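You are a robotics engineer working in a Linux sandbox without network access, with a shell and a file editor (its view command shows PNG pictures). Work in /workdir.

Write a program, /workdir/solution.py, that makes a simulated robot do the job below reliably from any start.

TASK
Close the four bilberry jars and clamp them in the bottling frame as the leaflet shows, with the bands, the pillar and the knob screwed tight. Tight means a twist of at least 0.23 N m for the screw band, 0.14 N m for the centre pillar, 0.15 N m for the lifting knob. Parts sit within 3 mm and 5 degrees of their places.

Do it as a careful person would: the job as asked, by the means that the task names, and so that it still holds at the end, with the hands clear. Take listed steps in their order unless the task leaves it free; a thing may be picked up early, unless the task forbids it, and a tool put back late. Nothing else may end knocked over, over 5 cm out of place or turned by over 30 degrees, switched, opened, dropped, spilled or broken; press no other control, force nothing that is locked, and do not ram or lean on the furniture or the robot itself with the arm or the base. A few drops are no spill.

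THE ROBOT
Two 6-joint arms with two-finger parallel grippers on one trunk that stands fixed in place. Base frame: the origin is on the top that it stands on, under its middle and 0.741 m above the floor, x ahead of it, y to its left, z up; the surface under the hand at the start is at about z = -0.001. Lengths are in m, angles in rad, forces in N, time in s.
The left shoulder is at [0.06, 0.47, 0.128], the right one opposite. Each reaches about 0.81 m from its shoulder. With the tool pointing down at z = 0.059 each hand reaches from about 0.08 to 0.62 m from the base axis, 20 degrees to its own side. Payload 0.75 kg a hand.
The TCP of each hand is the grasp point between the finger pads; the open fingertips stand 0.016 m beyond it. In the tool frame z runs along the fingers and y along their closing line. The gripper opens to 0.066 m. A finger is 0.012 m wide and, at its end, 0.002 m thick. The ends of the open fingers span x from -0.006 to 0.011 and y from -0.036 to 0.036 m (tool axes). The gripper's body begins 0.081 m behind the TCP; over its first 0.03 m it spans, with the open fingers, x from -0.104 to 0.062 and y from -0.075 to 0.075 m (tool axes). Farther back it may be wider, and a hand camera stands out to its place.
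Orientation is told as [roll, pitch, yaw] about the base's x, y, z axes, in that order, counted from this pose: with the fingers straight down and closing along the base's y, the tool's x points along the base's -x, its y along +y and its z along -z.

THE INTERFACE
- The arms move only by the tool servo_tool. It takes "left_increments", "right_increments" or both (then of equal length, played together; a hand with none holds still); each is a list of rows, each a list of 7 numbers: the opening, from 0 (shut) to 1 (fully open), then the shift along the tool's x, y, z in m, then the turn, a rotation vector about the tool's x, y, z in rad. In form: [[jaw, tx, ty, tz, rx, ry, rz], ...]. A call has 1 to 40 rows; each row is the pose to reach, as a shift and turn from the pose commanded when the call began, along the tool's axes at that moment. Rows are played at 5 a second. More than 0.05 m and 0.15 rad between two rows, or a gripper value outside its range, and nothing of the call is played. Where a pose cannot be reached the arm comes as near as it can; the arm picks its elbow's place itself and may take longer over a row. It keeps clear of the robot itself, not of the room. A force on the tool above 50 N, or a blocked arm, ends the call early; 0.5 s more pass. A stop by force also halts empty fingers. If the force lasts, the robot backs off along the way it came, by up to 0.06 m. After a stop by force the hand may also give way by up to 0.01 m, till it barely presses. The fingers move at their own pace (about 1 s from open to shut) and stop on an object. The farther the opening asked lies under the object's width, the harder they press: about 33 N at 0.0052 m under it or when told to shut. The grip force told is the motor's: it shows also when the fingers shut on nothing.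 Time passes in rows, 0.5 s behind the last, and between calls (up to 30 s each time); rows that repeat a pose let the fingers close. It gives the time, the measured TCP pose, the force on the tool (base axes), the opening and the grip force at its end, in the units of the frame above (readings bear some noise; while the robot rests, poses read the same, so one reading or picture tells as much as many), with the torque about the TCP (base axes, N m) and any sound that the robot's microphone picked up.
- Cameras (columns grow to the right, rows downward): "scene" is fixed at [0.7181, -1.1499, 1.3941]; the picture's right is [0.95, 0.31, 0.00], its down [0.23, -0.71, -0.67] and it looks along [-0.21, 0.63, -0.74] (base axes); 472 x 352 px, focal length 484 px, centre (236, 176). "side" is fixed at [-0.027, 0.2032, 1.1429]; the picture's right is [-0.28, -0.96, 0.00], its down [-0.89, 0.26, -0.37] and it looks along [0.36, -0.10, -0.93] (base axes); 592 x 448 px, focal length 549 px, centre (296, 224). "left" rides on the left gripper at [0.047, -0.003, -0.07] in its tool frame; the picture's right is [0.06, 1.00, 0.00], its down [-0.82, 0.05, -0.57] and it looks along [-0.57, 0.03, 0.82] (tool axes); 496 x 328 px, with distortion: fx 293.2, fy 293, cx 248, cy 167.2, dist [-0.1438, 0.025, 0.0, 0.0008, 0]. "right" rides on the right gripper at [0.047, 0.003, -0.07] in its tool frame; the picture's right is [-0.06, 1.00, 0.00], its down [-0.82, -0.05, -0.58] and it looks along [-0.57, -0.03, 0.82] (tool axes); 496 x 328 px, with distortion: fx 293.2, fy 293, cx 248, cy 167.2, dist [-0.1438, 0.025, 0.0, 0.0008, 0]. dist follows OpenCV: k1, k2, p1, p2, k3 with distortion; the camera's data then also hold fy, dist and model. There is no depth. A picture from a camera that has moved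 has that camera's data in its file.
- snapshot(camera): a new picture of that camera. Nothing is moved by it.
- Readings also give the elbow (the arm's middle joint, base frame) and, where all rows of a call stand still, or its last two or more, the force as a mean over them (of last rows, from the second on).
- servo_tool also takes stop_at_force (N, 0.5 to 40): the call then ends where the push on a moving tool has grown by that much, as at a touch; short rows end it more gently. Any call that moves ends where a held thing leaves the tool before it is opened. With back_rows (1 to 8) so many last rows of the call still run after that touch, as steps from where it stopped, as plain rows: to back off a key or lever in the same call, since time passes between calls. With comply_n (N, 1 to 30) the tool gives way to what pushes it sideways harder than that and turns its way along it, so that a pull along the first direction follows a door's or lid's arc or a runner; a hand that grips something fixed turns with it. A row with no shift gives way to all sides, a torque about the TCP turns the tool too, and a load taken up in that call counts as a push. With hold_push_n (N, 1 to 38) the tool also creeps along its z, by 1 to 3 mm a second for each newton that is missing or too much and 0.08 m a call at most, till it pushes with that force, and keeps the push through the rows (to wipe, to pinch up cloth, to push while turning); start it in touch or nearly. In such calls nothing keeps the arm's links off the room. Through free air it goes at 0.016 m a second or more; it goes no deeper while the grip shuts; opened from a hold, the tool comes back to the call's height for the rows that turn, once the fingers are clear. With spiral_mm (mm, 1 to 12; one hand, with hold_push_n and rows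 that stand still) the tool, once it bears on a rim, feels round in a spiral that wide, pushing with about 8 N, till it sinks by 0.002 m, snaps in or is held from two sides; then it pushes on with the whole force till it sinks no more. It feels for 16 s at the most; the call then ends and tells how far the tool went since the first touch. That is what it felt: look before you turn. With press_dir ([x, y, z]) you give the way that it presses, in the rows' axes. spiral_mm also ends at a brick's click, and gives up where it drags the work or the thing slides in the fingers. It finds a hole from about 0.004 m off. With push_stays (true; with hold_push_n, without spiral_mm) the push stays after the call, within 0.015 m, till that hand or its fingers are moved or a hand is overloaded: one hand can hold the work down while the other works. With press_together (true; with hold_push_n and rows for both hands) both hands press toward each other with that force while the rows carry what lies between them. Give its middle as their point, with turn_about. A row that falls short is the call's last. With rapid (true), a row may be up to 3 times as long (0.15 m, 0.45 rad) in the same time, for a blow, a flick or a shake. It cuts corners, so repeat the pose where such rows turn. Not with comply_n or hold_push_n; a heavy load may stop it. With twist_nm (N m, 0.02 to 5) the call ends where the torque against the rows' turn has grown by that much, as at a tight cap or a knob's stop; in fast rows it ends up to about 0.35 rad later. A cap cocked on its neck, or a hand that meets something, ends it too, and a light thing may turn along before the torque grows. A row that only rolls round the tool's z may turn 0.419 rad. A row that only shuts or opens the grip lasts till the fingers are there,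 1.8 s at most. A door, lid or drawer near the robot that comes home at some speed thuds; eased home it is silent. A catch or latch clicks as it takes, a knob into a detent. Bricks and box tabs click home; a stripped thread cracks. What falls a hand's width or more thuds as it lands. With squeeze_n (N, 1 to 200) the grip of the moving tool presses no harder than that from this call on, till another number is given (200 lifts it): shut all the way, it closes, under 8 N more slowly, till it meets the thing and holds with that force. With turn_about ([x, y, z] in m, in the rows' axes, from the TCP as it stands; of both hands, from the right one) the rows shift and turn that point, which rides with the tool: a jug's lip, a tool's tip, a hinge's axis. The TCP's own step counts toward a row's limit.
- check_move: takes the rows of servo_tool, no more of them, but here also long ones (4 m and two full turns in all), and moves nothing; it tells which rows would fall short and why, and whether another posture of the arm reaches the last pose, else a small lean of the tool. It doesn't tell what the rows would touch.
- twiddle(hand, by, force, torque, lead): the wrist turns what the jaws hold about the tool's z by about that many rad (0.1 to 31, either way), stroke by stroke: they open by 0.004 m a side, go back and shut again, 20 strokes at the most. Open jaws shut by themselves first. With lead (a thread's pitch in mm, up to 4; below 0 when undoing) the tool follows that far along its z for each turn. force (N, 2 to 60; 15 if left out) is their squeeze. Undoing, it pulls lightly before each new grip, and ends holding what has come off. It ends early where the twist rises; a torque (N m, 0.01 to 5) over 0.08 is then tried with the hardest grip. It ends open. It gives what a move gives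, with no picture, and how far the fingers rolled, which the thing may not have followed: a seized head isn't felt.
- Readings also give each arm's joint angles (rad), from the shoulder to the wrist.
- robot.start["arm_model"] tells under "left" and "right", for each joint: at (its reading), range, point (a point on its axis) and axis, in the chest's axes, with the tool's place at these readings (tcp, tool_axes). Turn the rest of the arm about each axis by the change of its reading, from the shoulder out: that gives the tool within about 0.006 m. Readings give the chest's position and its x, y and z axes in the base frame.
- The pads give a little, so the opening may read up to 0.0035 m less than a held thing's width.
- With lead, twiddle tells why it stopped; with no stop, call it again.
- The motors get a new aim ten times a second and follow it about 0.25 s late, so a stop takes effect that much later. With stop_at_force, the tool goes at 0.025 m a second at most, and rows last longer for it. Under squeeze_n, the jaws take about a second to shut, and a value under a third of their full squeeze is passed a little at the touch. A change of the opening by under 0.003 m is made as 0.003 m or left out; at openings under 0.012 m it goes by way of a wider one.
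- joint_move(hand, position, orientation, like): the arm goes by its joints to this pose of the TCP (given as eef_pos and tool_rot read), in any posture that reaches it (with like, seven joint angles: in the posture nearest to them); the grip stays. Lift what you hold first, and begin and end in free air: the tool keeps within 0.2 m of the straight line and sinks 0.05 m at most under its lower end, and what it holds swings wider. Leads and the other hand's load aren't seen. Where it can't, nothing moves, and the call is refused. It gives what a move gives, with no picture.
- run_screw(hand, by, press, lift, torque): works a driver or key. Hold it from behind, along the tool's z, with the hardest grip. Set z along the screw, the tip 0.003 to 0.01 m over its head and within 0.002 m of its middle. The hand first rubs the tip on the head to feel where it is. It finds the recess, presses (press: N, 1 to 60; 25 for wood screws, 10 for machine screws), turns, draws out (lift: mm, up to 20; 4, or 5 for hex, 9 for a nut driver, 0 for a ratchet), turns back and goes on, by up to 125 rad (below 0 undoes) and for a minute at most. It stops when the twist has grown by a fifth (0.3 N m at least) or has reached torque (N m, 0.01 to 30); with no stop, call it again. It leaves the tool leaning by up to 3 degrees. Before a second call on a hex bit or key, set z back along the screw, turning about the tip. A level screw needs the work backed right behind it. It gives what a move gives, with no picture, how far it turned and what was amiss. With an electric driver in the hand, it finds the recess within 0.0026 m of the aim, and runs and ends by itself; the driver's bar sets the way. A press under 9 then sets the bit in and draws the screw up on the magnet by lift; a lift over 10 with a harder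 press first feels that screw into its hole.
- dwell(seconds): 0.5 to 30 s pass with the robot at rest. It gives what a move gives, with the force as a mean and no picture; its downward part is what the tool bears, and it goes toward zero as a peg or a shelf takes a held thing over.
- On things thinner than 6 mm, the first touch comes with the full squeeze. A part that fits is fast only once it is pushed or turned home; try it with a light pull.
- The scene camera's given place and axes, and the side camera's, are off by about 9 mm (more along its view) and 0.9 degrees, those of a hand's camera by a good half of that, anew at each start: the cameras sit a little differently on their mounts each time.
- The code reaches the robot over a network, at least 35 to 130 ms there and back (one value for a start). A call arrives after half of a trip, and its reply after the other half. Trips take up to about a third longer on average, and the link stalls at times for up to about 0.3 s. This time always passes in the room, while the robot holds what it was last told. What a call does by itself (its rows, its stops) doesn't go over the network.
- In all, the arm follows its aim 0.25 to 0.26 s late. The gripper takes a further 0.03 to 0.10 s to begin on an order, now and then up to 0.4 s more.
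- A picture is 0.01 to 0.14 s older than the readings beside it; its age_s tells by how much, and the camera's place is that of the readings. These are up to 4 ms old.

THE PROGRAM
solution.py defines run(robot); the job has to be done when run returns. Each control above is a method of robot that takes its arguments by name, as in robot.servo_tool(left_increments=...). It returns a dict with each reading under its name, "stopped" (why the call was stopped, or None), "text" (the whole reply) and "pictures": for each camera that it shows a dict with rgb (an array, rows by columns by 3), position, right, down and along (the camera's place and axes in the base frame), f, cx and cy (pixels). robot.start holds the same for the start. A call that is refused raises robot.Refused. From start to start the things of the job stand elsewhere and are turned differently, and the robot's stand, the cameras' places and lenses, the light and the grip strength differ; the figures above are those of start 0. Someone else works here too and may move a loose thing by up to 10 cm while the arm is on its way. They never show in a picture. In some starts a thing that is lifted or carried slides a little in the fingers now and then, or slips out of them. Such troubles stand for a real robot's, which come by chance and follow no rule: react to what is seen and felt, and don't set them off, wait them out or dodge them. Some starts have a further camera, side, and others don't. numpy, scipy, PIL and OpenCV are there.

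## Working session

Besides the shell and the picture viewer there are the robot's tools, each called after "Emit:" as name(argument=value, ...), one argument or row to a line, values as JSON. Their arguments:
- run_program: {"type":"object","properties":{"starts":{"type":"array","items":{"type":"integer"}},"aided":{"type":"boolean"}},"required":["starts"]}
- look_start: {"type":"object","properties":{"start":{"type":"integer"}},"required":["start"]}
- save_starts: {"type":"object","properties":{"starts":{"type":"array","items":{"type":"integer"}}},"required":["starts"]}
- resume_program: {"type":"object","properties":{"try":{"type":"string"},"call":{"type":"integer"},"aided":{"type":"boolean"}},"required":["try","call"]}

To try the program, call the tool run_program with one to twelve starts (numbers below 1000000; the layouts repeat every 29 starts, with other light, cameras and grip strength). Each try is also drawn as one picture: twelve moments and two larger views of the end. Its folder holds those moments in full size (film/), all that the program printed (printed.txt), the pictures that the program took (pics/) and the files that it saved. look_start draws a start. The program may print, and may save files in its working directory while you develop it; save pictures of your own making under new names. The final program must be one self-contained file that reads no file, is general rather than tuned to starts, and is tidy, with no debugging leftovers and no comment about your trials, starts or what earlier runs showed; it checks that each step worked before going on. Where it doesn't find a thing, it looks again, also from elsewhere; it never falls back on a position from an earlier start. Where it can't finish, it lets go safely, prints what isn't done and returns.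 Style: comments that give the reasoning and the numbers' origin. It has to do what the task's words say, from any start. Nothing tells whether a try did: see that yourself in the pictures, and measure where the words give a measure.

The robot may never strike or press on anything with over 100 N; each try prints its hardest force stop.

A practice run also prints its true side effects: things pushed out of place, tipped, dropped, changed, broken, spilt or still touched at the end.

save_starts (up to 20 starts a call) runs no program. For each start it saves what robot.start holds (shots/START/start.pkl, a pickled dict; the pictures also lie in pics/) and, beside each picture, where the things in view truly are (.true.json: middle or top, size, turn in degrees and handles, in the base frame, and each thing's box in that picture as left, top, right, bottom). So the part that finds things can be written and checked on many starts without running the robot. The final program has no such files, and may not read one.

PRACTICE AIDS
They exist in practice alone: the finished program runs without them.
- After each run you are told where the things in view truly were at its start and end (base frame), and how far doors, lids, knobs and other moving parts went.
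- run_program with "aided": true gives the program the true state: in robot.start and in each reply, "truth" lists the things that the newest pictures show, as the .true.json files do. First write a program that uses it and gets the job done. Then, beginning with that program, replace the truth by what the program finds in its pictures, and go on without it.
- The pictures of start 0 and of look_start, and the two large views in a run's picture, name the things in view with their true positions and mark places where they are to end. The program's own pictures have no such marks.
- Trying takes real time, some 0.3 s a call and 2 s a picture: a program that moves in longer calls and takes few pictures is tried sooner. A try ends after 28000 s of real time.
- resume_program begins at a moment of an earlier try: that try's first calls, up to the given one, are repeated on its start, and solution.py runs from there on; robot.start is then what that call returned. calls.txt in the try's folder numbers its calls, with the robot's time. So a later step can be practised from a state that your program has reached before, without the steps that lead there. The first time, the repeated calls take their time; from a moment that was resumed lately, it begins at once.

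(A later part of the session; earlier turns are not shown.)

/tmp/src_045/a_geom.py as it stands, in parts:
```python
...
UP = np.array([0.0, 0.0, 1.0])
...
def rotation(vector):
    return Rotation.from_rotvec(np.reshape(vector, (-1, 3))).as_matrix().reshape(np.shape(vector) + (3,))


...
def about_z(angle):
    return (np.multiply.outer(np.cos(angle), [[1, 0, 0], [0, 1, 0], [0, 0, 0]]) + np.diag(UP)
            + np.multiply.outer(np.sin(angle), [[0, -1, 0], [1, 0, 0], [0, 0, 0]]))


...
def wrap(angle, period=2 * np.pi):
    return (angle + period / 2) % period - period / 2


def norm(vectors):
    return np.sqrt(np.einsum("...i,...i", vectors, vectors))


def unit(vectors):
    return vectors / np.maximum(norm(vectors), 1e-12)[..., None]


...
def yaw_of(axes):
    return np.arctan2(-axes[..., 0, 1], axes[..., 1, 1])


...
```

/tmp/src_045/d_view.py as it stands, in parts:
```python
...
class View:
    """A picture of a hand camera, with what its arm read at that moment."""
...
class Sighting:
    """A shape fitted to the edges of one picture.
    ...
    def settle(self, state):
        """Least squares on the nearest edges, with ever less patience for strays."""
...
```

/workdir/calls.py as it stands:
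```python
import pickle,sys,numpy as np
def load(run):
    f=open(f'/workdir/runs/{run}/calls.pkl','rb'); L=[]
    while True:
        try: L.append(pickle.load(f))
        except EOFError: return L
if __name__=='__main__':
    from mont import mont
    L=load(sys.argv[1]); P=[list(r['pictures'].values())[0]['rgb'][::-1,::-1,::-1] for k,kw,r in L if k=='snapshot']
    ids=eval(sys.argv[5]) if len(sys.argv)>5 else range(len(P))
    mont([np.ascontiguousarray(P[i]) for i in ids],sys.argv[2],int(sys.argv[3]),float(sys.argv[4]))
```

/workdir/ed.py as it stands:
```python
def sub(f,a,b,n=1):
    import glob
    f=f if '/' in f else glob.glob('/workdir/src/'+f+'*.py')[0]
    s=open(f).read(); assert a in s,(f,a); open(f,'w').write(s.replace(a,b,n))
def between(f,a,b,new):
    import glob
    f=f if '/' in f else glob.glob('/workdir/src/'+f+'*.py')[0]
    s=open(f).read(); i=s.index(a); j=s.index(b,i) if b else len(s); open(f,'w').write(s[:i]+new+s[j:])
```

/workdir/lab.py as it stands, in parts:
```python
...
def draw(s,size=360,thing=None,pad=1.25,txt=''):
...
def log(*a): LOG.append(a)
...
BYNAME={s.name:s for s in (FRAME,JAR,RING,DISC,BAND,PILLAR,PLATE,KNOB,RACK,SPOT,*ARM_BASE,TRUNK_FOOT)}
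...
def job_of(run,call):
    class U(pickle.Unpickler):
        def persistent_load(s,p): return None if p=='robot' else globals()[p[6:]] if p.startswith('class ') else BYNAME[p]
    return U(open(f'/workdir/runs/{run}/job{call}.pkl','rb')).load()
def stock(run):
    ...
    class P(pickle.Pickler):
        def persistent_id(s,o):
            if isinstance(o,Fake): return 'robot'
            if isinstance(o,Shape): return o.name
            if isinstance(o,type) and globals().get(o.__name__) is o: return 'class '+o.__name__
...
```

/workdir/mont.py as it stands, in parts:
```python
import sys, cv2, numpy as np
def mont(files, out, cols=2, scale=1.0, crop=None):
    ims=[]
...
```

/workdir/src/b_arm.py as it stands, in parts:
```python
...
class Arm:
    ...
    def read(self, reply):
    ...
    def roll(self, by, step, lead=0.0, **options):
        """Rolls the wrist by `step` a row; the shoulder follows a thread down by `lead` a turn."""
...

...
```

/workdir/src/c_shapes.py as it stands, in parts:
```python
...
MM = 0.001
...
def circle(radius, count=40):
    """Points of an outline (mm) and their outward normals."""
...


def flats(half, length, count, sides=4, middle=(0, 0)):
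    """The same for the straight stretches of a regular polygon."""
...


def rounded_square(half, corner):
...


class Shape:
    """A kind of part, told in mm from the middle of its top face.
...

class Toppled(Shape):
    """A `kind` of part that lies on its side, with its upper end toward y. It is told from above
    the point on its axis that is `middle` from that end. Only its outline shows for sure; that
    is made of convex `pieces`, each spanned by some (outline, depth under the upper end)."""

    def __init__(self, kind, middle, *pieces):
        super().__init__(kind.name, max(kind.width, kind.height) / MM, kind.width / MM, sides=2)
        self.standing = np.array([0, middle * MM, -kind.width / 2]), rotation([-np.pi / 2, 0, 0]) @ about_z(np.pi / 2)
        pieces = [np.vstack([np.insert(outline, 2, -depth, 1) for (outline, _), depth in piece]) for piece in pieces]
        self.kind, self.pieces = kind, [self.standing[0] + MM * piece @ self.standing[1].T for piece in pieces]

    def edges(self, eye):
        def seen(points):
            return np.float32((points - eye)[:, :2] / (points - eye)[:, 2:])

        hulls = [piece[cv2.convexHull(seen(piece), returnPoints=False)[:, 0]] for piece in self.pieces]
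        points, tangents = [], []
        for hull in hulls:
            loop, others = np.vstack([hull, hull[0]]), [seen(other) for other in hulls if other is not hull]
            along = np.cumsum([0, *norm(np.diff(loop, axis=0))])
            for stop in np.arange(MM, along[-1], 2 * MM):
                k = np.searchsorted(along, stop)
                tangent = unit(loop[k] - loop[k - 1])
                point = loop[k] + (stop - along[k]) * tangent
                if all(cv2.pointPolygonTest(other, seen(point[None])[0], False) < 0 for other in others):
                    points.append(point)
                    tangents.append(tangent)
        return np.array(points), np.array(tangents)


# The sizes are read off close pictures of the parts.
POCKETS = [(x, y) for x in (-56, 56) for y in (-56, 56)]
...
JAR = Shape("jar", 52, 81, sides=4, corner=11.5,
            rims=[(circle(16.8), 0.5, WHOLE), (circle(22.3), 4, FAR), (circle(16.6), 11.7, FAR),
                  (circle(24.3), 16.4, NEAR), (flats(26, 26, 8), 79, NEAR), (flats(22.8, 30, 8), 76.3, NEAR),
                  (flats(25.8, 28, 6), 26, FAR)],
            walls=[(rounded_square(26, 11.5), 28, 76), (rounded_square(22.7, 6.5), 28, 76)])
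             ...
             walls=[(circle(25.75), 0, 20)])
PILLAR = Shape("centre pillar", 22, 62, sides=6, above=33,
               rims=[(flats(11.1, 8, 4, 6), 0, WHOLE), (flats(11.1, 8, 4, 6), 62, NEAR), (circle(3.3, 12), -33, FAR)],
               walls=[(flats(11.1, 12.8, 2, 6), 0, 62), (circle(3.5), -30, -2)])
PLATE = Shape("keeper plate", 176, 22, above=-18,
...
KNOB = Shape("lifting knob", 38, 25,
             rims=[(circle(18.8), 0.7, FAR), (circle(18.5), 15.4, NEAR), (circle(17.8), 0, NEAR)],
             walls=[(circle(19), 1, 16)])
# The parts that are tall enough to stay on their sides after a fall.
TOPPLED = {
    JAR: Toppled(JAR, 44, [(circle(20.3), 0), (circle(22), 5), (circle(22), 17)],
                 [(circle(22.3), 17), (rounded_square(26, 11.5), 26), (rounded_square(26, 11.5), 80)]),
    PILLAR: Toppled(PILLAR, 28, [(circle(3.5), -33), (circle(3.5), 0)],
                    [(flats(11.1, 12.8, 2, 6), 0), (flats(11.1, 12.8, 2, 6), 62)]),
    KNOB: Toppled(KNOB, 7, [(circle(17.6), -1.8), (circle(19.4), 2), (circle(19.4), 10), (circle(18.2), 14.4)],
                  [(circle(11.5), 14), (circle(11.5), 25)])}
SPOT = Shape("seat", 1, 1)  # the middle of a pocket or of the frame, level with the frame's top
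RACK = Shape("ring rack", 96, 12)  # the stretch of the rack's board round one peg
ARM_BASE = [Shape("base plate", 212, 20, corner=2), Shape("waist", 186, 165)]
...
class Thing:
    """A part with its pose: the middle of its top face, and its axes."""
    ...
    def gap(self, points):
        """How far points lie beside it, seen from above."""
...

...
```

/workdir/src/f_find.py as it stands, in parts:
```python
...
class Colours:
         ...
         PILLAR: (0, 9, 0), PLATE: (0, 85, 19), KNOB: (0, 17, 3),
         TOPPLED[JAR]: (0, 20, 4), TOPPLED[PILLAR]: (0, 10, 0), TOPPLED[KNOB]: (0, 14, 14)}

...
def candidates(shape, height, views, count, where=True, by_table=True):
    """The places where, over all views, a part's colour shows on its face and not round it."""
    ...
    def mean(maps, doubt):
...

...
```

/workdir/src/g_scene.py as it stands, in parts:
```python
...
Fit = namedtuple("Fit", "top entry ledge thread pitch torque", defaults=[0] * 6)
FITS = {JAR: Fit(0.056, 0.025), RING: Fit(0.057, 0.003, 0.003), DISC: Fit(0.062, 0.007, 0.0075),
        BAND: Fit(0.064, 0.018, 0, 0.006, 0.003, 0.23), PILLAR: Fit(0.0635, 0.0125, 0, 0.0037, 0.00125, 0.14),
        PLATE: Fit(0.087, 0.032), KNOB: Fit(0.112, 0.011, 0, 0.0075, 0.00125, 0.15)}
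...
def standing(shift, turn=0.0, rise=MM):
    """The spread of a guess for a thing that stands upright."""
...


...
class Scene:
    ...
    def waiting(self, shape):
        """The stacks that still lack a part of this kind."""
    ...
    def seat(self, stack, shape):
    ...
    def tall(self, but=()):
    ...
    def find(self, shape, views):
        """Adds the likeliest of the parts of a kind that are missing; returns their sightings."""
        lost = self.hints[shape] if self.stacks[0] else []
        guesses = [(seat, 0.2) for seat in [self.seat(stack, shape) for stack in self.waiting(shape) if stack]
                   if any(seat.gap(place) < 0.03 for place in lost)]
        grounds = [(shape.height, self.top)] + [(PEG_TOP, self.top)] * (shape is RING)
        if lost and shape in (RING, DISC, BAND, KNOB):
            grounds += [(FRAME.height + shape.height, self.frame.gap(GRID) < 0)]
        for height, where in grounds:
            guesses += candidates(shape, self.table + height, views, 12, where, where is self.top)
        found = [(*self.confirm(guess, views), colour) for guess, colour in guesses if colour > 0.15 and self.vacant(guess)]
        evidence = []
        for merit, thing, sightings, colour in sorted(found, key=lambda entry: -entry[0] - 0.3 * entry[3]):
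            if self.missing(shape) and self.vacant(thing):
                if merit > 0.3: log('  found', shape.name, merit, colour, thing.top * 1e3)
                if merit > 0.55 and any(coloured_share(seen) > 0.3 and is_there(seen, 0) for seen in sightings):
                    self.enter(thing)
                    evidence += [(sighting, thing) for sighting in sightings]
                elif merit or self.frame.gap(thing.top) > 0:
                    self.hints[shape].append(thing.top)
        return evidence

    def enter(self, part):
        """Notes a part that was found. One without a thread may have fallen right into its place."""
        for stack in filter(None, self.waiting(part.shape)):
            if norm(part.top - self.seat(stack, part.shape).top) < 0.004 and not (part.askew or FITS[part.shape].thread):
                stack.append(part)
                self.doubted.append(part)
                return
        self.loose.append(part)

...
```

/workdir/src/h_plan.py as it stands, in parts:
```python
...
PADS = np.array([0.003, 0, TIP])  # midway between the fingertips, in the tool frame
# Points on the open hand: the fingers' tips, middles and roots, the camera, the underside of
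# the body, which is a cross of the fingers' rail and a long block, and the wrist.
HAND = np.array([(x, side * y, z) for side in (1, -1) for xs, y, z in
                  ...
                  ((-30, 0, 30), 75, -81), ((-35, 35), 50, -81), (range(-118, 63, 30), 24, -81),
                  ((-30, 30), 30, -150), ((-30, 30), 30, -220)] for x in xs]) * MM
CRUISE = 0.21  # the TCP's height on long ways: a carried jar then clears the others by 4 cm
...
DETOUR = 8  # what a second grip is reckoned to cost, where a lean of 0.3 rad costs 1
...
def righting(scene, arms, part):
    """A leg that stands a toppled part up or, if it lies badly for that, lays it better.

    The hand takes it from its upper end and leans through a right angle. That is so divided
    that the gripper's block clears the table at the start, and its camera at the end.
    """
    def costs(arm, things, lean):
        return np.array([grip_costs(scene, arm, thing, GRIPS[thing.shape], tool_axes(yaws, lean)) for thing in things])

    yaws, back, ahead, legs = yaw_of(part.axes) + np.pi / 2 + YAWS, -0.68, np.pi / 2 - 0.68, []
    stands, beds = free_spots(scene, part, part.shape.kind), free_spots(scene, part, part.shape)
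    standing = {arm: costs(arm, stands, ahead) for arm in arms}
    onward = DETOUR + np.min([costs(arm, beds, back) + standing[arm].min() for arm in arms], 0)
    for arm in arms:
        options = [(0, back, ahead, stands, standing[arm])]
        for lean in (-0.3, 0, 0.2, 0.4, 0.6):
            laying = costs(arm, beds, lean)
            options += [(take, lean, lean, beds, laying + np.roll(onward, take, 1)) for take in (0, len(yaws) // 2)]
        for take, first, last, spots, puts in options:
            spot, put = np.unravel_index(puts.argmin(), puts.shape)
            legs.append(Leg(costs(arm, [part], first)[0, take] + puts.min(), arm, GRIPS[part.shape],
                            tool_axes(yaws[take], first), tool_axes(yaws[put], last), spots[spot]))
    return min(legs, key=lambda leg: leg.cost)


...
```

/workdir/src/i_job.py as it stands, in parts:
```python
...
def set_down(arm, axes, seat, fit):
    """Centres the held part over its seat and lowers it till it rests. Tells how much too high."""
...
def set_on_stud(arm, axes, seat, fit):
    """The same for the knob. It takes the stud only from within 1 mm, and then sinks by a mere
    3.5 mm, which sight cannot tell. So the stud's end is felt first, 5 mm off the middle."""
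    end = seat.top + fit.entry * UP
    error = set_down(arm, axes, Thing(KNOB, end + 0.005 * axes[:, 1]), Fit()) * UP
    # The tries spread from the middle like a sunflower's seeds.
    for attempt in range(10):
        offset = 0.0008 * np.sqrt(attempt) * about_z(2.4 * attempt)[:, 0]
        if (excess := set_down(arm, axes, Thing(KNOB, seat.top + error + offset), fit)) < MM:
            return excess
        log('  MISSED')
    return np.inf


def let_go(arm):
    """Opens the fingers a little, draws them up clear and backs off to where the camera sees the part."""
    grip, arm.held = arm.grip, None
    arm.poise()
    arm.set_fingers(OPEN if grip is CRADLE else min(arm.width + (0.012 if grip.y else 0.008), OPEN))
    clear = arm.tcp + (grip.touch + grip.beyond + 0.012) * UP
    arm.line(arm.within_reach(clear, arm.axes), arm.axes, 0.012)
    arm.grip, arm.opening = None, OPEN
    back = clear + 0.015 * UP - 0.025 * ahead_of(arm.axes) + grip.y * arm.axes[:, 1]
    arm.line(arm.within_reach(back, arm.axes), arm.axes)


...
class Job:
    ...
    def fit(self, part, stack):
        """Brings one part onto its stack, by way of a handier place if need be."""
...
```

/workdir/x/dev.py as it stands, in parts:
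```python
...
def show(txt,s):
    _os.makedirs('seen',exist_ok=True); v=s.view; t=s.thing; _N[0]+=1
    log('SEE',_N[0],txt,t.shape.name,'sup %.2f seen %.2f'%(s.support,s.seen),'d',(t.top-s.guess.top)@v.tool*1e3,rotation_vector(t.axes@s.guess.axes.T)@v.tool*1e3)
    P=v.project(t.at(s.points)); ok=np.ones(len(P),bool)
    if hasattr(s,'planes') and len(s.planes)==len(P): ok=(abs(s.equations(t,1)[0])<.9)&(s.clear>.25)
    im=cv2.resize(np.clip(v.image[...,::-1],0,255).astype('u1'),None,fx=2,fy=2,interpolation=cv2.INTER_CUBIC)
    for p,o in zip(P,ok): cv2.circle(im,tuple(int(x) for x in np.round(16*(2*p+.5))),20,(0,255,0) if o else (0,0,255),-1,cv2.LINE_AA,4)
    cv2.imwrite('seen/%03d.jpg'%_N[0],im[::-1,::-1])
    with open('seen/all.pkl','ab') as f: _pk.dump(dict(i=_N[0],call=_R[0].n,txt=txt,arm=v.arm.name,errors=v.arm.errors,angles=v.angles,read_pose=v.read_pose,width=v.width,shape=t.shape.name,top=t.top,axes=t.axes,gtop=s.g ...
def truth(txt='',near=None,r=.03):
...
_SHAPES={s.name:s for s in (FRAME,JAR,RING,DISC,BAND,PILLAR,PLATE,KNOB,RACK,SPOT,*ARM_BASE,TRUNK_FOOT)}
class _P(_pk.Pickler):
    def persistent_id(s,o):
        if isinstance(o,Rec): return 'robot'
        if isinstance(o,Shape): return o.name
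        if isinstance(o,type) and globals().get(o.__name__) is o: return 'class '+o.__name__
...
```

View /tmp/o.png

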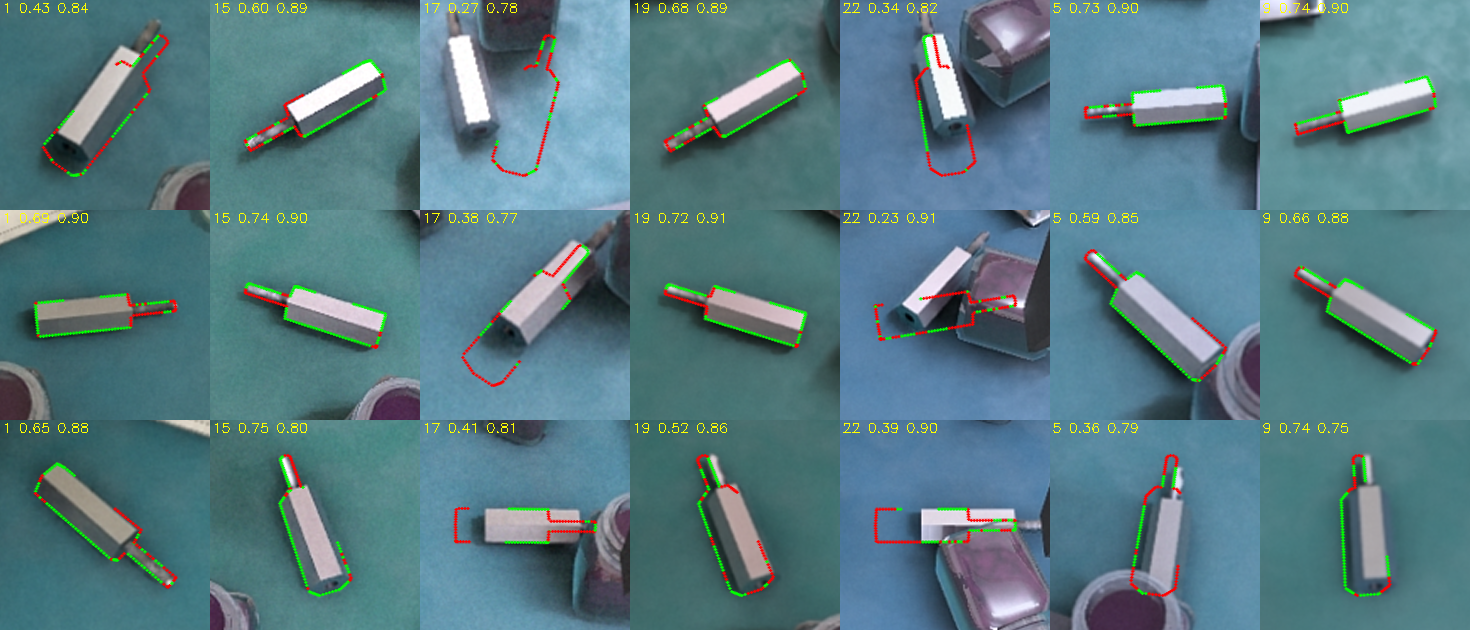

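```bash
cd /workdir && cat > /tmp/a.py <<'E'
from ed import *
sub('h','''                  ((-30, 30), 30, -150), ((-30, 30), 30, -220)] for x in xs]) * MM''','''                  ((-30, 30), 75, -111), ((-104, 62), 24, -111), ((-30, 30), 30, -160), ((-30, 30), 30, -220)]
                 for x in xs]) * MM''')
sub('h','''the camera, the underside of
# the body, which is a cross of the fingers' rail and a long block, and the wrist.''','''the camera, the body, which is
# a cross of the fingers' rail and a long block, and the wrist.''')
sub('h','onward = DETOUR + np.min','onward = DETOUR / 2 + np.min')
between('i','    end = seat.top + fit.entry * UP','def let_go','''    error = set_down(arm, axes, Thing(KNOB, seat.top + fit.entry * UP + 0.005 * axes[:, 1]), Fit())
    # It may also catch half way down, so the 2 mm that count as home begin 1 mm too low.
    home = seat.top + (error - MM) * UP
    for attempt in range(12):  # the tries spread from the middle like a sunflower's seeds
        offset = 0.0008 * np.sqrt(attempt) * about_z(2.4 * attempt)[:, 0]
        if abs(excess := set_down(arm, axes, Thing(KNOB, home + offset), fit)) < 0.002:
            return excess
        log('  MISSED')
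    return np.inf


''')
between('c','class Toppled(Shape):','# The sizes are read off','''class Toppled(Shape):
    """A `kind` of part that lies on its side, with its upper end toward y. It is told from above
    the point on its axis that is `middle` from that end. Its edges are the joint outline of its
    `neck` and `body`, and that of a `mark` on it; each is spanned by some (outline, depth)."""

    def __init__(self, kind, middle, neck, body, mark=()):
        super().__init__(kind.name, max(kind.width, kind.height) / MM, kind.width / MM, sides=2)
        top, axes = np.array([0, middle * MM, -kind.width / 2]), rotation([-np.pi / 2, 0, 0]) @ about_z(np.pi / 2)
        self.kind, self.standing = kind, (top, axes)
        self.pieces = [top + MM * np.vstack([np.insert(outline, 2, -depth, 1) for (outline, _), depth in piece]) @ axes.T
                       for piece in (neck, body, mark) if piece]

    def edges(self, eye):
        def flat(points):
            return np.float32((points - eye)[:, :2] / (points - eye)[:, 2:])

        hulls, found = [piece[cv2.convexHull(flat(piece), returnPoints=False)[:, 0]] for piece in self.pieces], []
        for k, hull in enumerate(hulls):
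            sides = np.roll(hull, -1, 0) - hull
            starts = np.cumsum([0, *norm(sides)])
            along = np.arange(MM, starts[-1], 2 * MM)
            side = np.searchsorted(starts, along) - 1
            points = hull[side] + (along - starts[side])[:, None] * unit(sides)[side]
            shown = [k == 2 or cv2.pointPolygonTest(flat(hulls[1 - k]), point, False) < 0 for point in flat(points)]
            found.append((points[shown], unit(sides)[side][shown]))
        return np.concatenate(found, 1)


''')
E
python3 - < /tmp/a.py
sed -i "s/if isinstance(o,Shape): return o.name/if isinstance(o,Shape): return o.name+'~'*(o.kind is not o)/; s/^class _P(/_SHAPES.update({k.name+'~':s for k,s in TOPPLED.items()})\nclass _P(/; s/txt,t.shape.name,'sup/txt,t.shape.name+'~'*(t.shape.kind is not t.shape),'sup/; s/shape=t.shape.name,top/shape=t.shape.name+'~'*(t.shape.kind is not t.shape),top/" x/dev.py
echo "BYNAME.update({k.name+'~':s for k,s in TOPPLED.items()})" >> lab.py
cat > /tmp/a.py <<'E'
from lab import *
# collect sets of three views of toppled parts, with the scene as it was
D=pickle.load(open('/tmp/laid.pkl','rb'))+[('047_start142',177,'jar',np.array([.4005,.2535,.048]),1.12),('044_start92',934,'lifting knob',np.array([.4533,.0882,.029]),2.84)]
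out=[]
for run,call,name,top,yaw in D:
    job=job_of(run,call); L=load(run); vs=[]; last=None
    for i,(k,kw,r) in enumerate(L):
        if k=='snapshot' and i>call and len(vs)<3: vs.append((kw['camera'],last,r['pictures'][kw['camera']]))
        elif 'left_eef_pos' in r: last={k:v for k,v in r.items() if k not in('pictures','text')}
    out.append((run,call,name,top,yaw,vs))
pickle.dump(out,open('/tmp/laid2.pkl','wb'))
E
python3 - < /tmp/a.py
cat >> lab.py <<'E'
def laid(only=''):
    for run,call,name,top,yaw,vs in pickle.load(open('/tmp/laid2.pkl','rb')):
        if only not in name: continue
        job=job_of(run,call); sc=job.scene; V=[]; sc.loose=[t for t in sc.loose if norm(t.top-top)>.003]
        for n,r,p in vs:
            a=job.arms[n=='right']; a.read(r); V.append(View(a,p)); V[-1].rgb=p['rgb']
        yield run,sc,V,Thing(TOPPLED[BYNAME[name]],top,about_z(yaw))
E
cat > /tmp/a.py <<'E'
from lab import *
def jar(r1=20.3,r2=22,d0=0,sh=26,h=26,bot=80,hi=22.7,ti=24,bi=76.3,mark=1,d1=17,ch=0):
    B=rounded_square(h,11.5); I=rounded_square(hi,6.5)
    return Toppled(JAR,44,[(circle(r1),d0),(circle(r2),5),(circle(r2),d1)],[(circle(22.3),d1),(B,sh),(B,bot-ch),(rounded_square(h-ch,11.5-ch),bot)],[(I,ti),(I,bi)]*mark)
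S=[]
for run,sc,V,t in laid('jar'):
    for v in V: s=Sighting(v,Thing(jar(),t.top,t.axes),standing(.005,.15),sc.tall()); S.append(s)
def ev(**k):
    sh=jar(**k); o=[]
    for s0 in S:
        s=Sighting.__new__(Sighting); s.view,s.guess,s.others=s0.view,Thing(sh,s0.thing.top,s0.thing.axes),s0.others; s.freedom=np.diag(standing(.002,.05,.0005)); s.support=0; s.settle(np.zeros(6)); o.append(s.support)
    return np.mean(o)
print(ev(),ev(mark=0))
P=dict(r1=20.3,r2=22,d0=0,sh=26,h=26,bot=80,hi=22.7,ti=24,bi=76.3,d1=17,ch=1)
for st in (1,1,.5):
    for k in P:
        m=3 if k in('ti','sh','d1') else 1
        P[k]=max((P[k]+d*m for d in(-st,0,st)),key=lambda x:ev(**{**P,k:x}))
    print(P,ev(**P),ev(**P,mark=0))
ims=[draw(Sighting(s.view,Thing(jar(**P),s.guess.top,s.guess.axes),standing(.005,.15),s.others),170,pad=1.2) for s in S]
cv2.imwrite('/tmp/o.png',np.hstack([np.vstack(ims[i:i+3]) for i in range(0,len(ims),3)]))
E
python3 - < /tmp/a.py
```

```text
0.6085406797709262 0.6512923402301302
{'r1': 19.3, 'r2': 23, 'd0': 1, 'sh': 26, 'h': 26, 'bot': 80, 'hi': 22.7, 'ti': 24, 'bi': 75.3, 'd1': 17, 'ch': 2} 0.6694876074415871 0.7388879680750032
{'r1': 19.3, 'r2': 23, 'd0': 1, 'sh': 26, 'h': 26, 'bot': 80, 'hi': 22.7, 'ti': 24, 'bi': 74.3, 'd1': 17, 'ch': 3} 0.6819085247169722 0.7476657150900892
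{'r1': 19.3, 'r2': 23, 'd0': 1, 'sh': 26, 'h': 26, 'bot': 80.5, 'hi': 22.7, 'ti': 24, 'bi': 74.8, 'd1': 17, 'ch': 3.5} 0.6893518689946737 0.762472572847314
```

View /tmp/o.png

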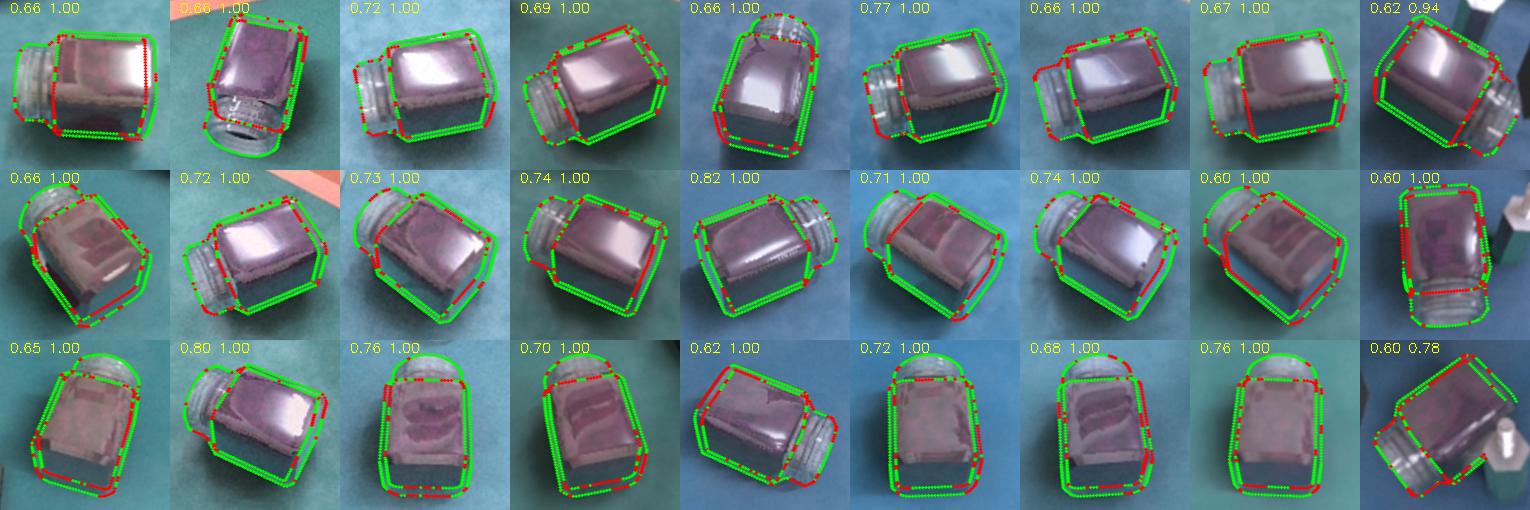

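```bash
cd /workdir && cat > /tmp/a.py <<'E'
from ed import *
between('c','TOPPLED = {','SPOT = Shape','''TOPPLED = {
    JAR: Toppled(JAR, 44, [(circle(19.3), 1), (circle(23), 5), (circle(23), 17)],
                 [(circle(22.3), 17), (rounded_square(26, 11.5), 26), (rounded_square(26, 11.5), 77),
                  (rounded_square(22.5, 8), 80.5)]),
    PILLAR: Toppled(PILLAR, 28, [(circle(4), -33), (circle(4), 0)], [(HEXAGON, 0), (HEXAGON, 62)],
                    [(flats(-11.1, 12.8, 2, 1), depth) for depth in (0, 62)]),  # the upper flat shines
    KNOB: Toppled(KNOB, 7, [(circle(11.5), 14), (circle(11.5), 25)],
                  [(circle(17.6), -1.8), (circle(19.4), 2), (circle(19.4), 10), (circle(18.2), 14.4)])}
''')
sub('c','walls=[(flats(11.1, 12.8, 2, 6), 0, 62)','walls=[(HEXAGON, 0, 62)')
sub('c','PILLAR = Shape(','HEXAGON = flats(11.1, 12.8, 2, 6)\nPILLAR = Shape(')
sub('f','TOPPLED[PILLAR]: (0, 10, 0)','TOPPLED[PILLAR]: (0, 20, 0)')
sub('f','TOPPLED[JAR]: (0, 20, 4)','TOPPLED[JAR]: (0, 26, 2)')
sub('g','''        found = [(*self.confirm''','''        if self.stacks[0] and (toppled := TOPPLED.get(shape)):
            guesses += [(Thing(toppled, guess.top, about_z(eighth * np.pi / 4)), colour) for guess, colour in
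                        candidates(toppled, self.table + toppled.height, views, 8, self.top) for eighth in range(8)]
        found = [(*self.confirm''')
sub('g','''                elif merit or self.frame.gap(thing.top) > 0:
''','''                elif (merit or self.frame.gap(thing.top) > 0) and all(thing.gap(hint) > 0 for hint in self.hints[shape]):
''')
sub('g','self.waiting(part.shape)):\n            if norm(part.top - self.seat(stack, part.shape).top) < 0.004 and not (part.askew or FITS[part.shape].thread)','self.waiting(kind)):\n            if norm(part.top - self.seat(stack, kind).top) < 0.004 and not (part.askew or FITS[kind].thread)')
sub('g','''into its place."""
''','''into its place."""
        kind = part.shape.kind
''')
sub('g',"log('  found', shape.name, merit,","log('  found', shape.name, merit, thing.shape is shape,")
E
python3 - < /tmp/a.py
cat > /tmp/find2.py <<'E'
from lab import *
from multiprocessing import Pool
cv2.setNumThreads(1)
def f(name):
  o=[]
  for run,sc,V,t in laid(name):
    k=t.shape.kind; R=[]; c0=sc.confirm
    def conf(g,v): r=c0(g,v); R.append(r); return r
    sc.confirm=conf; n=len(sc.loose); t0=time.time(); sc.find(k,V); new=sc.loose[n:]
    near=[r for r in R if norm((r[1].top-t.top)[:2])<.04]; y0=yaw_of(new[0].axes) if new else yaw_of(t.axes)
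    m=lambda L:max([r[0] for r in L],default=0)
    o.append('%s %s right %.2f wrong %.2f upright %.2f far %.2f'%(run,k.name,m([r for r in near if r[1].shape is not k and abs(wrap(yaw_of(r[1].axes)-y0))<.3]),m([r for r in near if r[1].shape is not k and abs(wrap(yaw_of(r[1].axes)-y0))>.3]),m([r for r in near if r[1].shape is k]),m([r for r in R if norm((r[1].top-t.top)[:2])>.04]))+str([(p.shape is not k,((p.top-t.top)[:2]*1e3).round().tolist(),round(float(wrap(yaw_of(p.axes)-yaw_of(t.axes))),2)) for p in new])+' %d %.0fs'%(len(R),time.time()-t0))
  return '\n'.join(o)
with Pool(2) as p: print('\n'.join(p.map(f,['jar','pillar','knob'])))
E
python3 - < /tmp/find2.py
```

```text
048_start1 jar right 0.00 wrong 0.00 upright 0.00 far 0.00[] 11 1s
048_start15 jar right 0.76 wrong 0.50 upright 0.00 far 0.00[(True, [-1.0, -4.0], 0.01)] 20 2s
048_start17 jar right 0.75 wrong 0.53 upright 0.00 far 0.00[(True, [-2.0, 6.0], -0.01)] 10 3s
048_start19 jar right 0.77 wrong 0.44 upright 0.00 far 0.00[(True, [-2.0, 6.0], -0.01)] 10 2s
048_start22 jar right 0.72 wrong 0.48 upright 0.00 far 0.00[(True, [1.0, -1.0], -0.02)] 19 3s
048_start25 jar right 0.78 wrong 0.48 upright 0.00 far 0.00[(True, [-2.0, 0.0], 0.01)] 11 3s
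048_start5 jar right 0.69 wrong 0.46 upright 0.00 far 0.00[(True, [-1.0, -5.0], 0.01)] 18 2s
048_start9 jar right 0.75 wrong 0.49 upright 0.00 far 0.00[(True, [-2.0, 3.0], -0.0)] 21 3s
047_start142 jar right 0.63 wrong 0.00 upright 0.00 far 0.00[(True, [-1.0, 0.0], 0.01)] 28 2s
048_start1 centre pillar right 0.66 wrong 0.59 upright 0.00 far 0.54[(True, [-8.0, 2.0], 0.01)] 41 4s
048_start15 centre pillar right 0.00 wrong 0.00 upright 0.00 far 0.00[] 27 3s
048_start17 centre pillar right 0.67 wrong 0.62 upright 0.00 far 0.47[(True, [16.0, -32.0], 0.32)] 48 4s
048_start19 centre pillar right 0.69 wrong 0.65 upright 0.00 far 0.44[(True, [-10.0, 10.0], 0.01)] 34 4s
048_start22 centre pillar right 0.00 wrong 0.00 upright 0.00 far 0.48[] 34 3s
048_start5 centre pillar right 0.66 wrong 0.64 upright 0.00 far 0.44[(True, [3.0, 2.0], -0.06)] 41 4s
048_start9 centre pillar right 0.77 wrong 0.71 upright 0.00 far 0.00[(True, [4.0, 4.0], 0.01)] 35 4s
048_start1 lifting knob right 0.66 wrong 0.40 upright 0.00 far 0.00[(True, [5.0, -2.0], 0.07)] 29 3s
048_start15 lifting knob right 0.84 wrong 0.60 upright 0.00 far 0.00[(True, [3.0, 2.0], -0.01)] 47 5s
048_start17 lifting knob right 0.00 wrong 0.00 upright 0.00 far 0.89[(True, [-56.0, -13.0], -2.24)] 60 5s
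048_start19 lifting knob right 0.79 wrong 0.55 upright 0.47 far 0.41[(True, [3.0, 3.0], -0.01)] 50 4s
048_start22 lifting knob right 0.82 wrong 0.53 upright 0.46 far 0.00[(True, [-6.0, 2.0], -0.02)] 64 4s
048_start25 lifting knob right 0.82 wrong 0.53 upright 0.47 far 0.58[(True, [-5.0, 4.0], -0.03)] 50 5s
048_start5 lifting knob right 0.78 wrong 0.44 upright 0.43 far 0.00[(True, [1.0, 0.0], 0.04)] 26 3s
048_start9 lifting knob right 0.74 wrong 0.34 upright 0.42 far 0.52[(True, [-3.0, 5.0], -0.02)] 30 3s
044_start92 lifting knob right 0.75 wrong 0.45 upright 0.00 far 0.00[(True, [0.0, -0.0], -0.0)] 44 4s
```

```bash
cd /workdir && ls && wc -l src/*.py && cat mk.sh && cat src/g_scene.py
```

```text
__pycache__
calls.py
ed.py
lab.py
lg
lo
lr
mk.sh
mont.py
pics
rect.py
runs
shots
snaps.py
solution.py
src
st3.py
start0
stats.py
stats2.py
t1.py
t2.py
t3.py
t4.py
t5.py
t6.py
tmp
x
   167 src/a_geom.py
   318 src/b_arm.py
   172 src/c_shapes.py
   182 src/d_view.py
    69 src/e_calib.py
   113 src/f_find.py
   242 src/g_scene.py
   250 src/h_plan.py
   499 src/i_job.py
    13 src/j_run.py
  2025 total
#!/bin/bash
cat src/*.py "$@" > solution.py; python3 -m py_compile solution.py; date
PARTS = {JAR: 4, RING: 4, DISC: 4, BAND: 4, PILLAR: 1, PLATE: 1, KNOB: 1}  # in the leaflet's order
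# How a part sits: its top over the frame's top; how far above home it meets its mate, and the
# fingertips meet a ledge; its thread's length and pitch (all felt with the hand); the task's torque.
Fit = namedtuple("Fit", "top entry ledge thread pitch torque", defaults=[0] * 6)
FITS = {JAR: Fit(0.056, 0.025), RING: Fit(0.057, 0.003, 0.003), DISC: Fit(0.062, 0.007, 0.0075),
        BAND: Fit(0.064, 0.018, 0, 0.006, 0.003, 0.23), PILLAR: Fit(0.0635, 0.0125, 0, 0.0037, 0.00125, 0.14),
        PLATE: Fit(0.087, 0.032), KNOB: Fit(0.112, 0.011, 0, 0.0075, 0.00125, 0.15)}
PEG_TOP = 0.0275  # of a ring on its peg, over the table


def standing(shift, turn=0.0, rise=MM):
    """The spread of a guess for a thing that stands upright."""
    return np.array([shift, shift, rise, 0, 0, turn])


def sight_loose(view, guess, shift, turn, others):
    """Fits a loose part. A ring may also lie askew, on the edge of its peg or of the rack;
    seen nearly edge on, though, any reddish line would pass for it."""
    seen = Sighting(view, guess, standing(shift, turn * bool(guess.shape.sides)), others)
    if guess.shape is RING and seen.support < 0.8:
        askew = Sighting(view, guess, [shift, shift, 0.004, 0.2, 0.2, 0], others)
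        facing = askew.thing.axes[:, 2] @ unit(view.eye - askew.thing.top)
        if askew.support > seen.support + 0.15 and facing > 0.4 and tilt_of(askew.thing.axes) < 0.7:
            return askew
    return seen


def sight_seated(view, seat, others):
    """Fits a part on its seat: level, unless a steep lean matches clearly more of its edges."""
    level = Sighting(view, seat, [0.0015, 0.0015, 0.002, 0.04, 0.04, 0.02], others)
    if seat.shape not in (RING, DISC):
        return level
    leaning = Sighting(view, Thing(seat.shape, seat.top + 0.002 * UP), [0.002, 0.002, 0.002, 0.15, 0.15, 0], others)
    return leaning if leaning.support > level.support + 0.1 else level


def coloured_share(seen, kind=None, below=0):
    """How much of a part's face shows its colour; or of another kind's, were one `below` it (mm)."""
    kind = kind or seen.thing.shape
    inner, outer, depth = FACES[kind]
    outline = circle((inner + outer) / 2)[0]
    points = seen.thing.at(np.column_stack([outline, np.full(len(outline), -depth - below)]) * MM)
    shown = seen.view.shows(points, seen.others)
    return sample(seen.view.colours.like[kind.kind], seen.view.project(points)[None])[0] @ shown / max(shown.sum(), 1)


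def is_there(seen, enough=0.55):
    """Whether a sighting shows its part: by most of its edges, or by some and its colour."""
    # A jar's mouth, a ring and a disc have much the same outline, but the glass veils rubber and berries.
    if seen.thing.shape is RING and coloured_share(seen) < 0.3:
        return seen.support > 0.8  # glare may bleach it
    if seen.thing.shape is DISC and max(coloured_share(seen, RING, 4), coloured_share(seen, JAR, 4)) > 0.7:
        return False
    return seen.support >= enough or (seen.support > 0.3 and coloured_share(seen) > 0.4)


class Scene:
    """What is known of the table: the frame, the parts and the room that is free."""

    def __init__(self, arms):
        self.calibration = Calibration(arms)
        self.frame, self.loose, self.rack = None, [], []
        self.robot_parts = [Thing(shape, [*arm.links.shoulder[:2], shape.height]) for arm in arms for shape in ARM_BASE]
        self.robot_parts.append(Thing(TRUNK_FOOT, TRUNK_FOOT.height * UP))
        self.stacks = [[] for _ in range(5)]  # what stands in each pocket and on the frame's middle, from below
        self.hints = {shape: [] for shape in PARTS}  # places that are worth a closer look
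        self.doubted = []  # parts on the stacks that have to be looked at before more goes on them
        self.top = self.room = None  # maps: the table's top, and the distance to what else stands on it

    @property
    def table(self):
        return self.calibration.table

    def things(self, but=()):
        groups = [[self.frame], self.loose, self.rack, self.robot_parts, *self.stacks]
        return [thing for group in groups for thing in group if thing not in but]

    def lying(self, shape):
        return [thing for thing in self.loose if thing.shape.kind is shape]

    def waiting(self, shape):
        """The stacks that still lack a part of this kind."""
        stacks = self.stacks[:4] if PARTS[shape] == 4 else self.stacks[4:]
        return [stack for stack in stacks if all(thing.shape is not shape for thing in stack)]

    def missing(self, shape):
        return len(self.waiting(shape)) - len(self.lying(shape))

    def seat(self, stack, shape):
        return Thing(shape, [*stack[-1].top[:2], stack[0].top[2] + FITS[shape].top], about_z(yaw_of(stack[-1].axes)))

    def lose(self, part, how):
        """Forgets a part but for the place to begin looking, and makes the Trouble to raise."""
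        self.loose = [thing for thing in self.loose if thing is not part]
        self.hints[part.shape.kind].insert(0, part.top)
        return Trouble(f"the {part.shape.name} {how}")

    def tall(self, but=()):
        return [thing for thing in self.things(but) if thing.shape in (JAR, PILLAR)]

    def calibrate(self, views):
        """Calibrates one arm on its fingers and on the frame. Tells whether that was found."""
        calibration = self.calibration
        for view in views[1::4]:
            calibration.add_fingers(view)
        self.adjust(views)
        # An uncalibrated camera is up to 6 degrees off, and so some 4 cm at the frame.
        spread = [0.012, 0.012, 0.015, 0.035, 0.035, 0.5]
        for guess, _ in candidates(FRAME, self.table + FRAME.height, views, 3):
            deck = guess.at(FRAME.edges(UP)[0])
            for view in sorted(views, key=lambda view: -view.shows(deck).mean())[:4]:
                first = Sighting(view, guess, spread)
                if first.support > 0.7 and first.seen > 0.5:
                    self.take_frame(first.thing, views)
                    return True
        return False

    def take_frame(self, seen, views):
        if not self.frame:
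            self.frame = Thing(FRAME, [*seen.top[:2], self.table + FRAME.height], about_z(yaw_of(seen.axes)))
        # Both arms have to call the same side of the square its front.
        turn = yaw_of(self.frame.axes) - yaw_of(seen.axes)
        guess = Thing(FRAME, seen.top, about_z(turn - wrap(turn, np.pi / 2) + yaw_of(seen.axes)))
        left = list(views)
        for spread in ([0.015] * 3 + [0.035] * 3, [0.004] * 3 + [0.01] * 3):
            for sighting in [Sighting(view, guess, spread) for view in left]:
                if sighting.support > 0.7 and sighting.seen > 0.3:
                    self.calibration.evidence.append((sighting, self.frame))
                    left.remove(sighting.view)
            self.adjust(views)
            guess = self.frame

    def follow_frame(self, view, others=(), shift=0.002):
        """Takes the frame, and all on it, to be where this view shows it.
        Tells whether it was found; None if too little of its place is in sight to tell."""
        level = Thing(FRAME, [*self.frame.top[:2], self.table + FRAME.height], about_z(yaw_of(self.frame.axes)))
        if shift > 0.002:
            level = Sighting(view, level, standing(shift, 8 * shift), others).thing
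        load = [level.outside(self.frame.inside(thing)) for stack in self.stacks for thing in stack[1:]]
        sighting = Sighting(view, level, [0.002, 0.002, 0.001, 0.003, 0.003, 0.01], [*load, *self.loose, *others])
        show('frame', sighting)
        if sighting.seen < 0.1:
            return None
        if sighting.support < 0.6:
            return False
        for thing in sum(self.stacks, []):
            thing.become(sighting.thing.outside(self.frame.inside(thing)))
        self.frame.become(sighting.thing)
        return True

    def adjust(self, views):
        self.calibration.solve()
        for view in views:
            view.update()

    def confirm(self, guess, views):
        """Fits a guess in the nearest views. Returns its merit, the thing and the good sightings."""
        others, turns = self.tall(), bool(guess.shape.sides)
        near = sorted((view for view in views if view.shows(guess.top, others)),
                      key=lambda view: norm(view.eye - guess.top))[:5]
        rough = [sight_loose(view, guess, 0.004, 0.5, others) for view in near[:3]]
        best = max(rough, key=lambda sighting: sighting.support * min(sighting.seen, 0.8), default=None)
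        if not best or best.support < 0.55:
            return 0.0, guess, []
        thing = best.thing
        if not thing.askew:
            thing = Thing(guess.shape, [*thing.top[:2], guess.top[2]], about_z(yaw_of(thing.axes)))
        sightings = [Sighting(view, thing, standing(0.002, 0.06 * turns), others) for view in near]
        # A drawing or a lid at another height shows at another place in each view.
        merits = [s.support * ramp(norm(s.thing.top - thing.top) / norm(s.view.eye - thing.top), 0.025, 0.012)
                  for s in sightings]
        seen = np.array([s.seen for s in sightings])
        return merits @ seen / (seen.sum() + 0.15), thing, [s for s, m in zip(sightings, merits) if m * s.seen > 0.45]

    def find(self, shape, views):
        """Adds the likeliest of the parts of a kind that are missing; returns their sightings."""
        lost = self.hints[shape] if self.stacks[0] else []
        guesses = [(seat, 0.2) for seat in [self.seat(stack, shape) for stack in self.waiting(shape) if stack]
                   if any(seat.gap(place) < 0.03 for place in lost)]
        grounds = [(shape.height, self.top)] + [(PEG_TOP, self.top)] * (shape is RING)
        if lost and shape in (RING, DISC, BAND, KNOB):
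            grounds += [(FRAME.height + shape.height, self.frame.gap(GRID) < 0)]
        for height, where in grounds:
            guesses += candidates(shape, self.table + height, views, 12, where, where is self.top)
        if self.stacks[0] and (toppled := TOPPLED.get(shape)):
            guesses += [(Thing(toppled, guess.top, about_z(eighth * np.pi / 4)), colour) for guess, colour in
                        candidates(toppled, self.table + toppled.height, views, 8, self.top) for eighth in range(8)]
        found = [(*self.confirm(guess, views), colour) for guess, colour in guesses if colour > 0.15 and self.vacant(guess)]
        evidence = []
        for merit, thing, sightings, colour in sorted(found, key=lambda entry: -entry[0] - 0.3 * entry[3]):
            if self.missing(shape) and self.vacant(thing):
                if merit > 0.3: log('  found', shape.name, merit, thing.shape is shape, colour, thing.top * 1e3)
                if merit > 0.55 and any(coloured_share(seen) > 0.3 and is_there(seen, 0) for seen in sightings):
                    self.enter(thing)
                    evidence += [(sighting, thing) for sighting in sightings]
                elif (merit or self.frame.gap(thing.top) > 0) and all(thing.gap(hint) > 0 for hint in self.hints[shape]):
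                    self.hints[shape].append(thing.top)
        return evidence

    def enter(self, part):
        """Notes a part that was found. One without a thread may have fallen right into its place."""
        kind = part.shape.kind
        for stack in filter(None, self.waiting(kind)):
            if norm(part.top - self.seat(stack, kind).top) < 0.004 and not (part.askew or FITS[kind].thread):
                stack.append(part)
                self.doubted.append(part)
                return
        self.loose.append(part)

    def take_stock(self, views):
        """Finds all parts, which refines the calibration once more, and maps the room."""
        self.top = table_top(bare_table(self.table, views))
        for shape in PARTS:
            self.calibration.evidence += self.find(shape, views)
            self.adjust(views)
        self.calibration.evidence = []
        for stack, (x, y) in zip(self.stacks, POCKETS + [(0, 0)]):
            stack.append(Thing(SPOT, self.frame.at([x * MM, y * MM, 0]), self.frame.axes))
        self.rack = [Thing(RACK, [*ring.top[:2], self.table + RACK.height]) for ring in self.lying(RING)]
        self.map_room(views)

    def vacant(self, guess):
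        """Whether a part could be there: beside or on top of all known things."""
        return all(thing.gap(guess.top) > 0.005 or (thing not in self.loose and thing.top[2] < guess.top[2] - 0.0005)
                   for thing in self.things(but=self.rack))

    def map_room(self, views):
        """Maps the distance to whatever else stands there: all that is neither table nor a part."""
        table, other = bare_table(self.table, views), np.zeros(GRID.shape[:2], bool)
        points = GRID + self.table * UP
        for view in views:
            strange = view.shows(points) & ~table
            strange[strange] = ~np.any([thing.hides(points[strange], view.eye, 0.01) for thing in self.things()], 0)
            other |= strange
        for thing in self.things():
            table |= thing.gap(points) < 0
        other = ndimage.binary_opening(other & ~table, iterations=2)
        # What no view shows goes with whichever of the two lies nearer.
        taken = ndimage.distance_transform_edt(~other) < ndimage.distance_transform_edt(~table)
        self.room = (ndimage.distance_transform_edt(~taken) - ndimage.distance_transform_edt(taken)) * CELL
```

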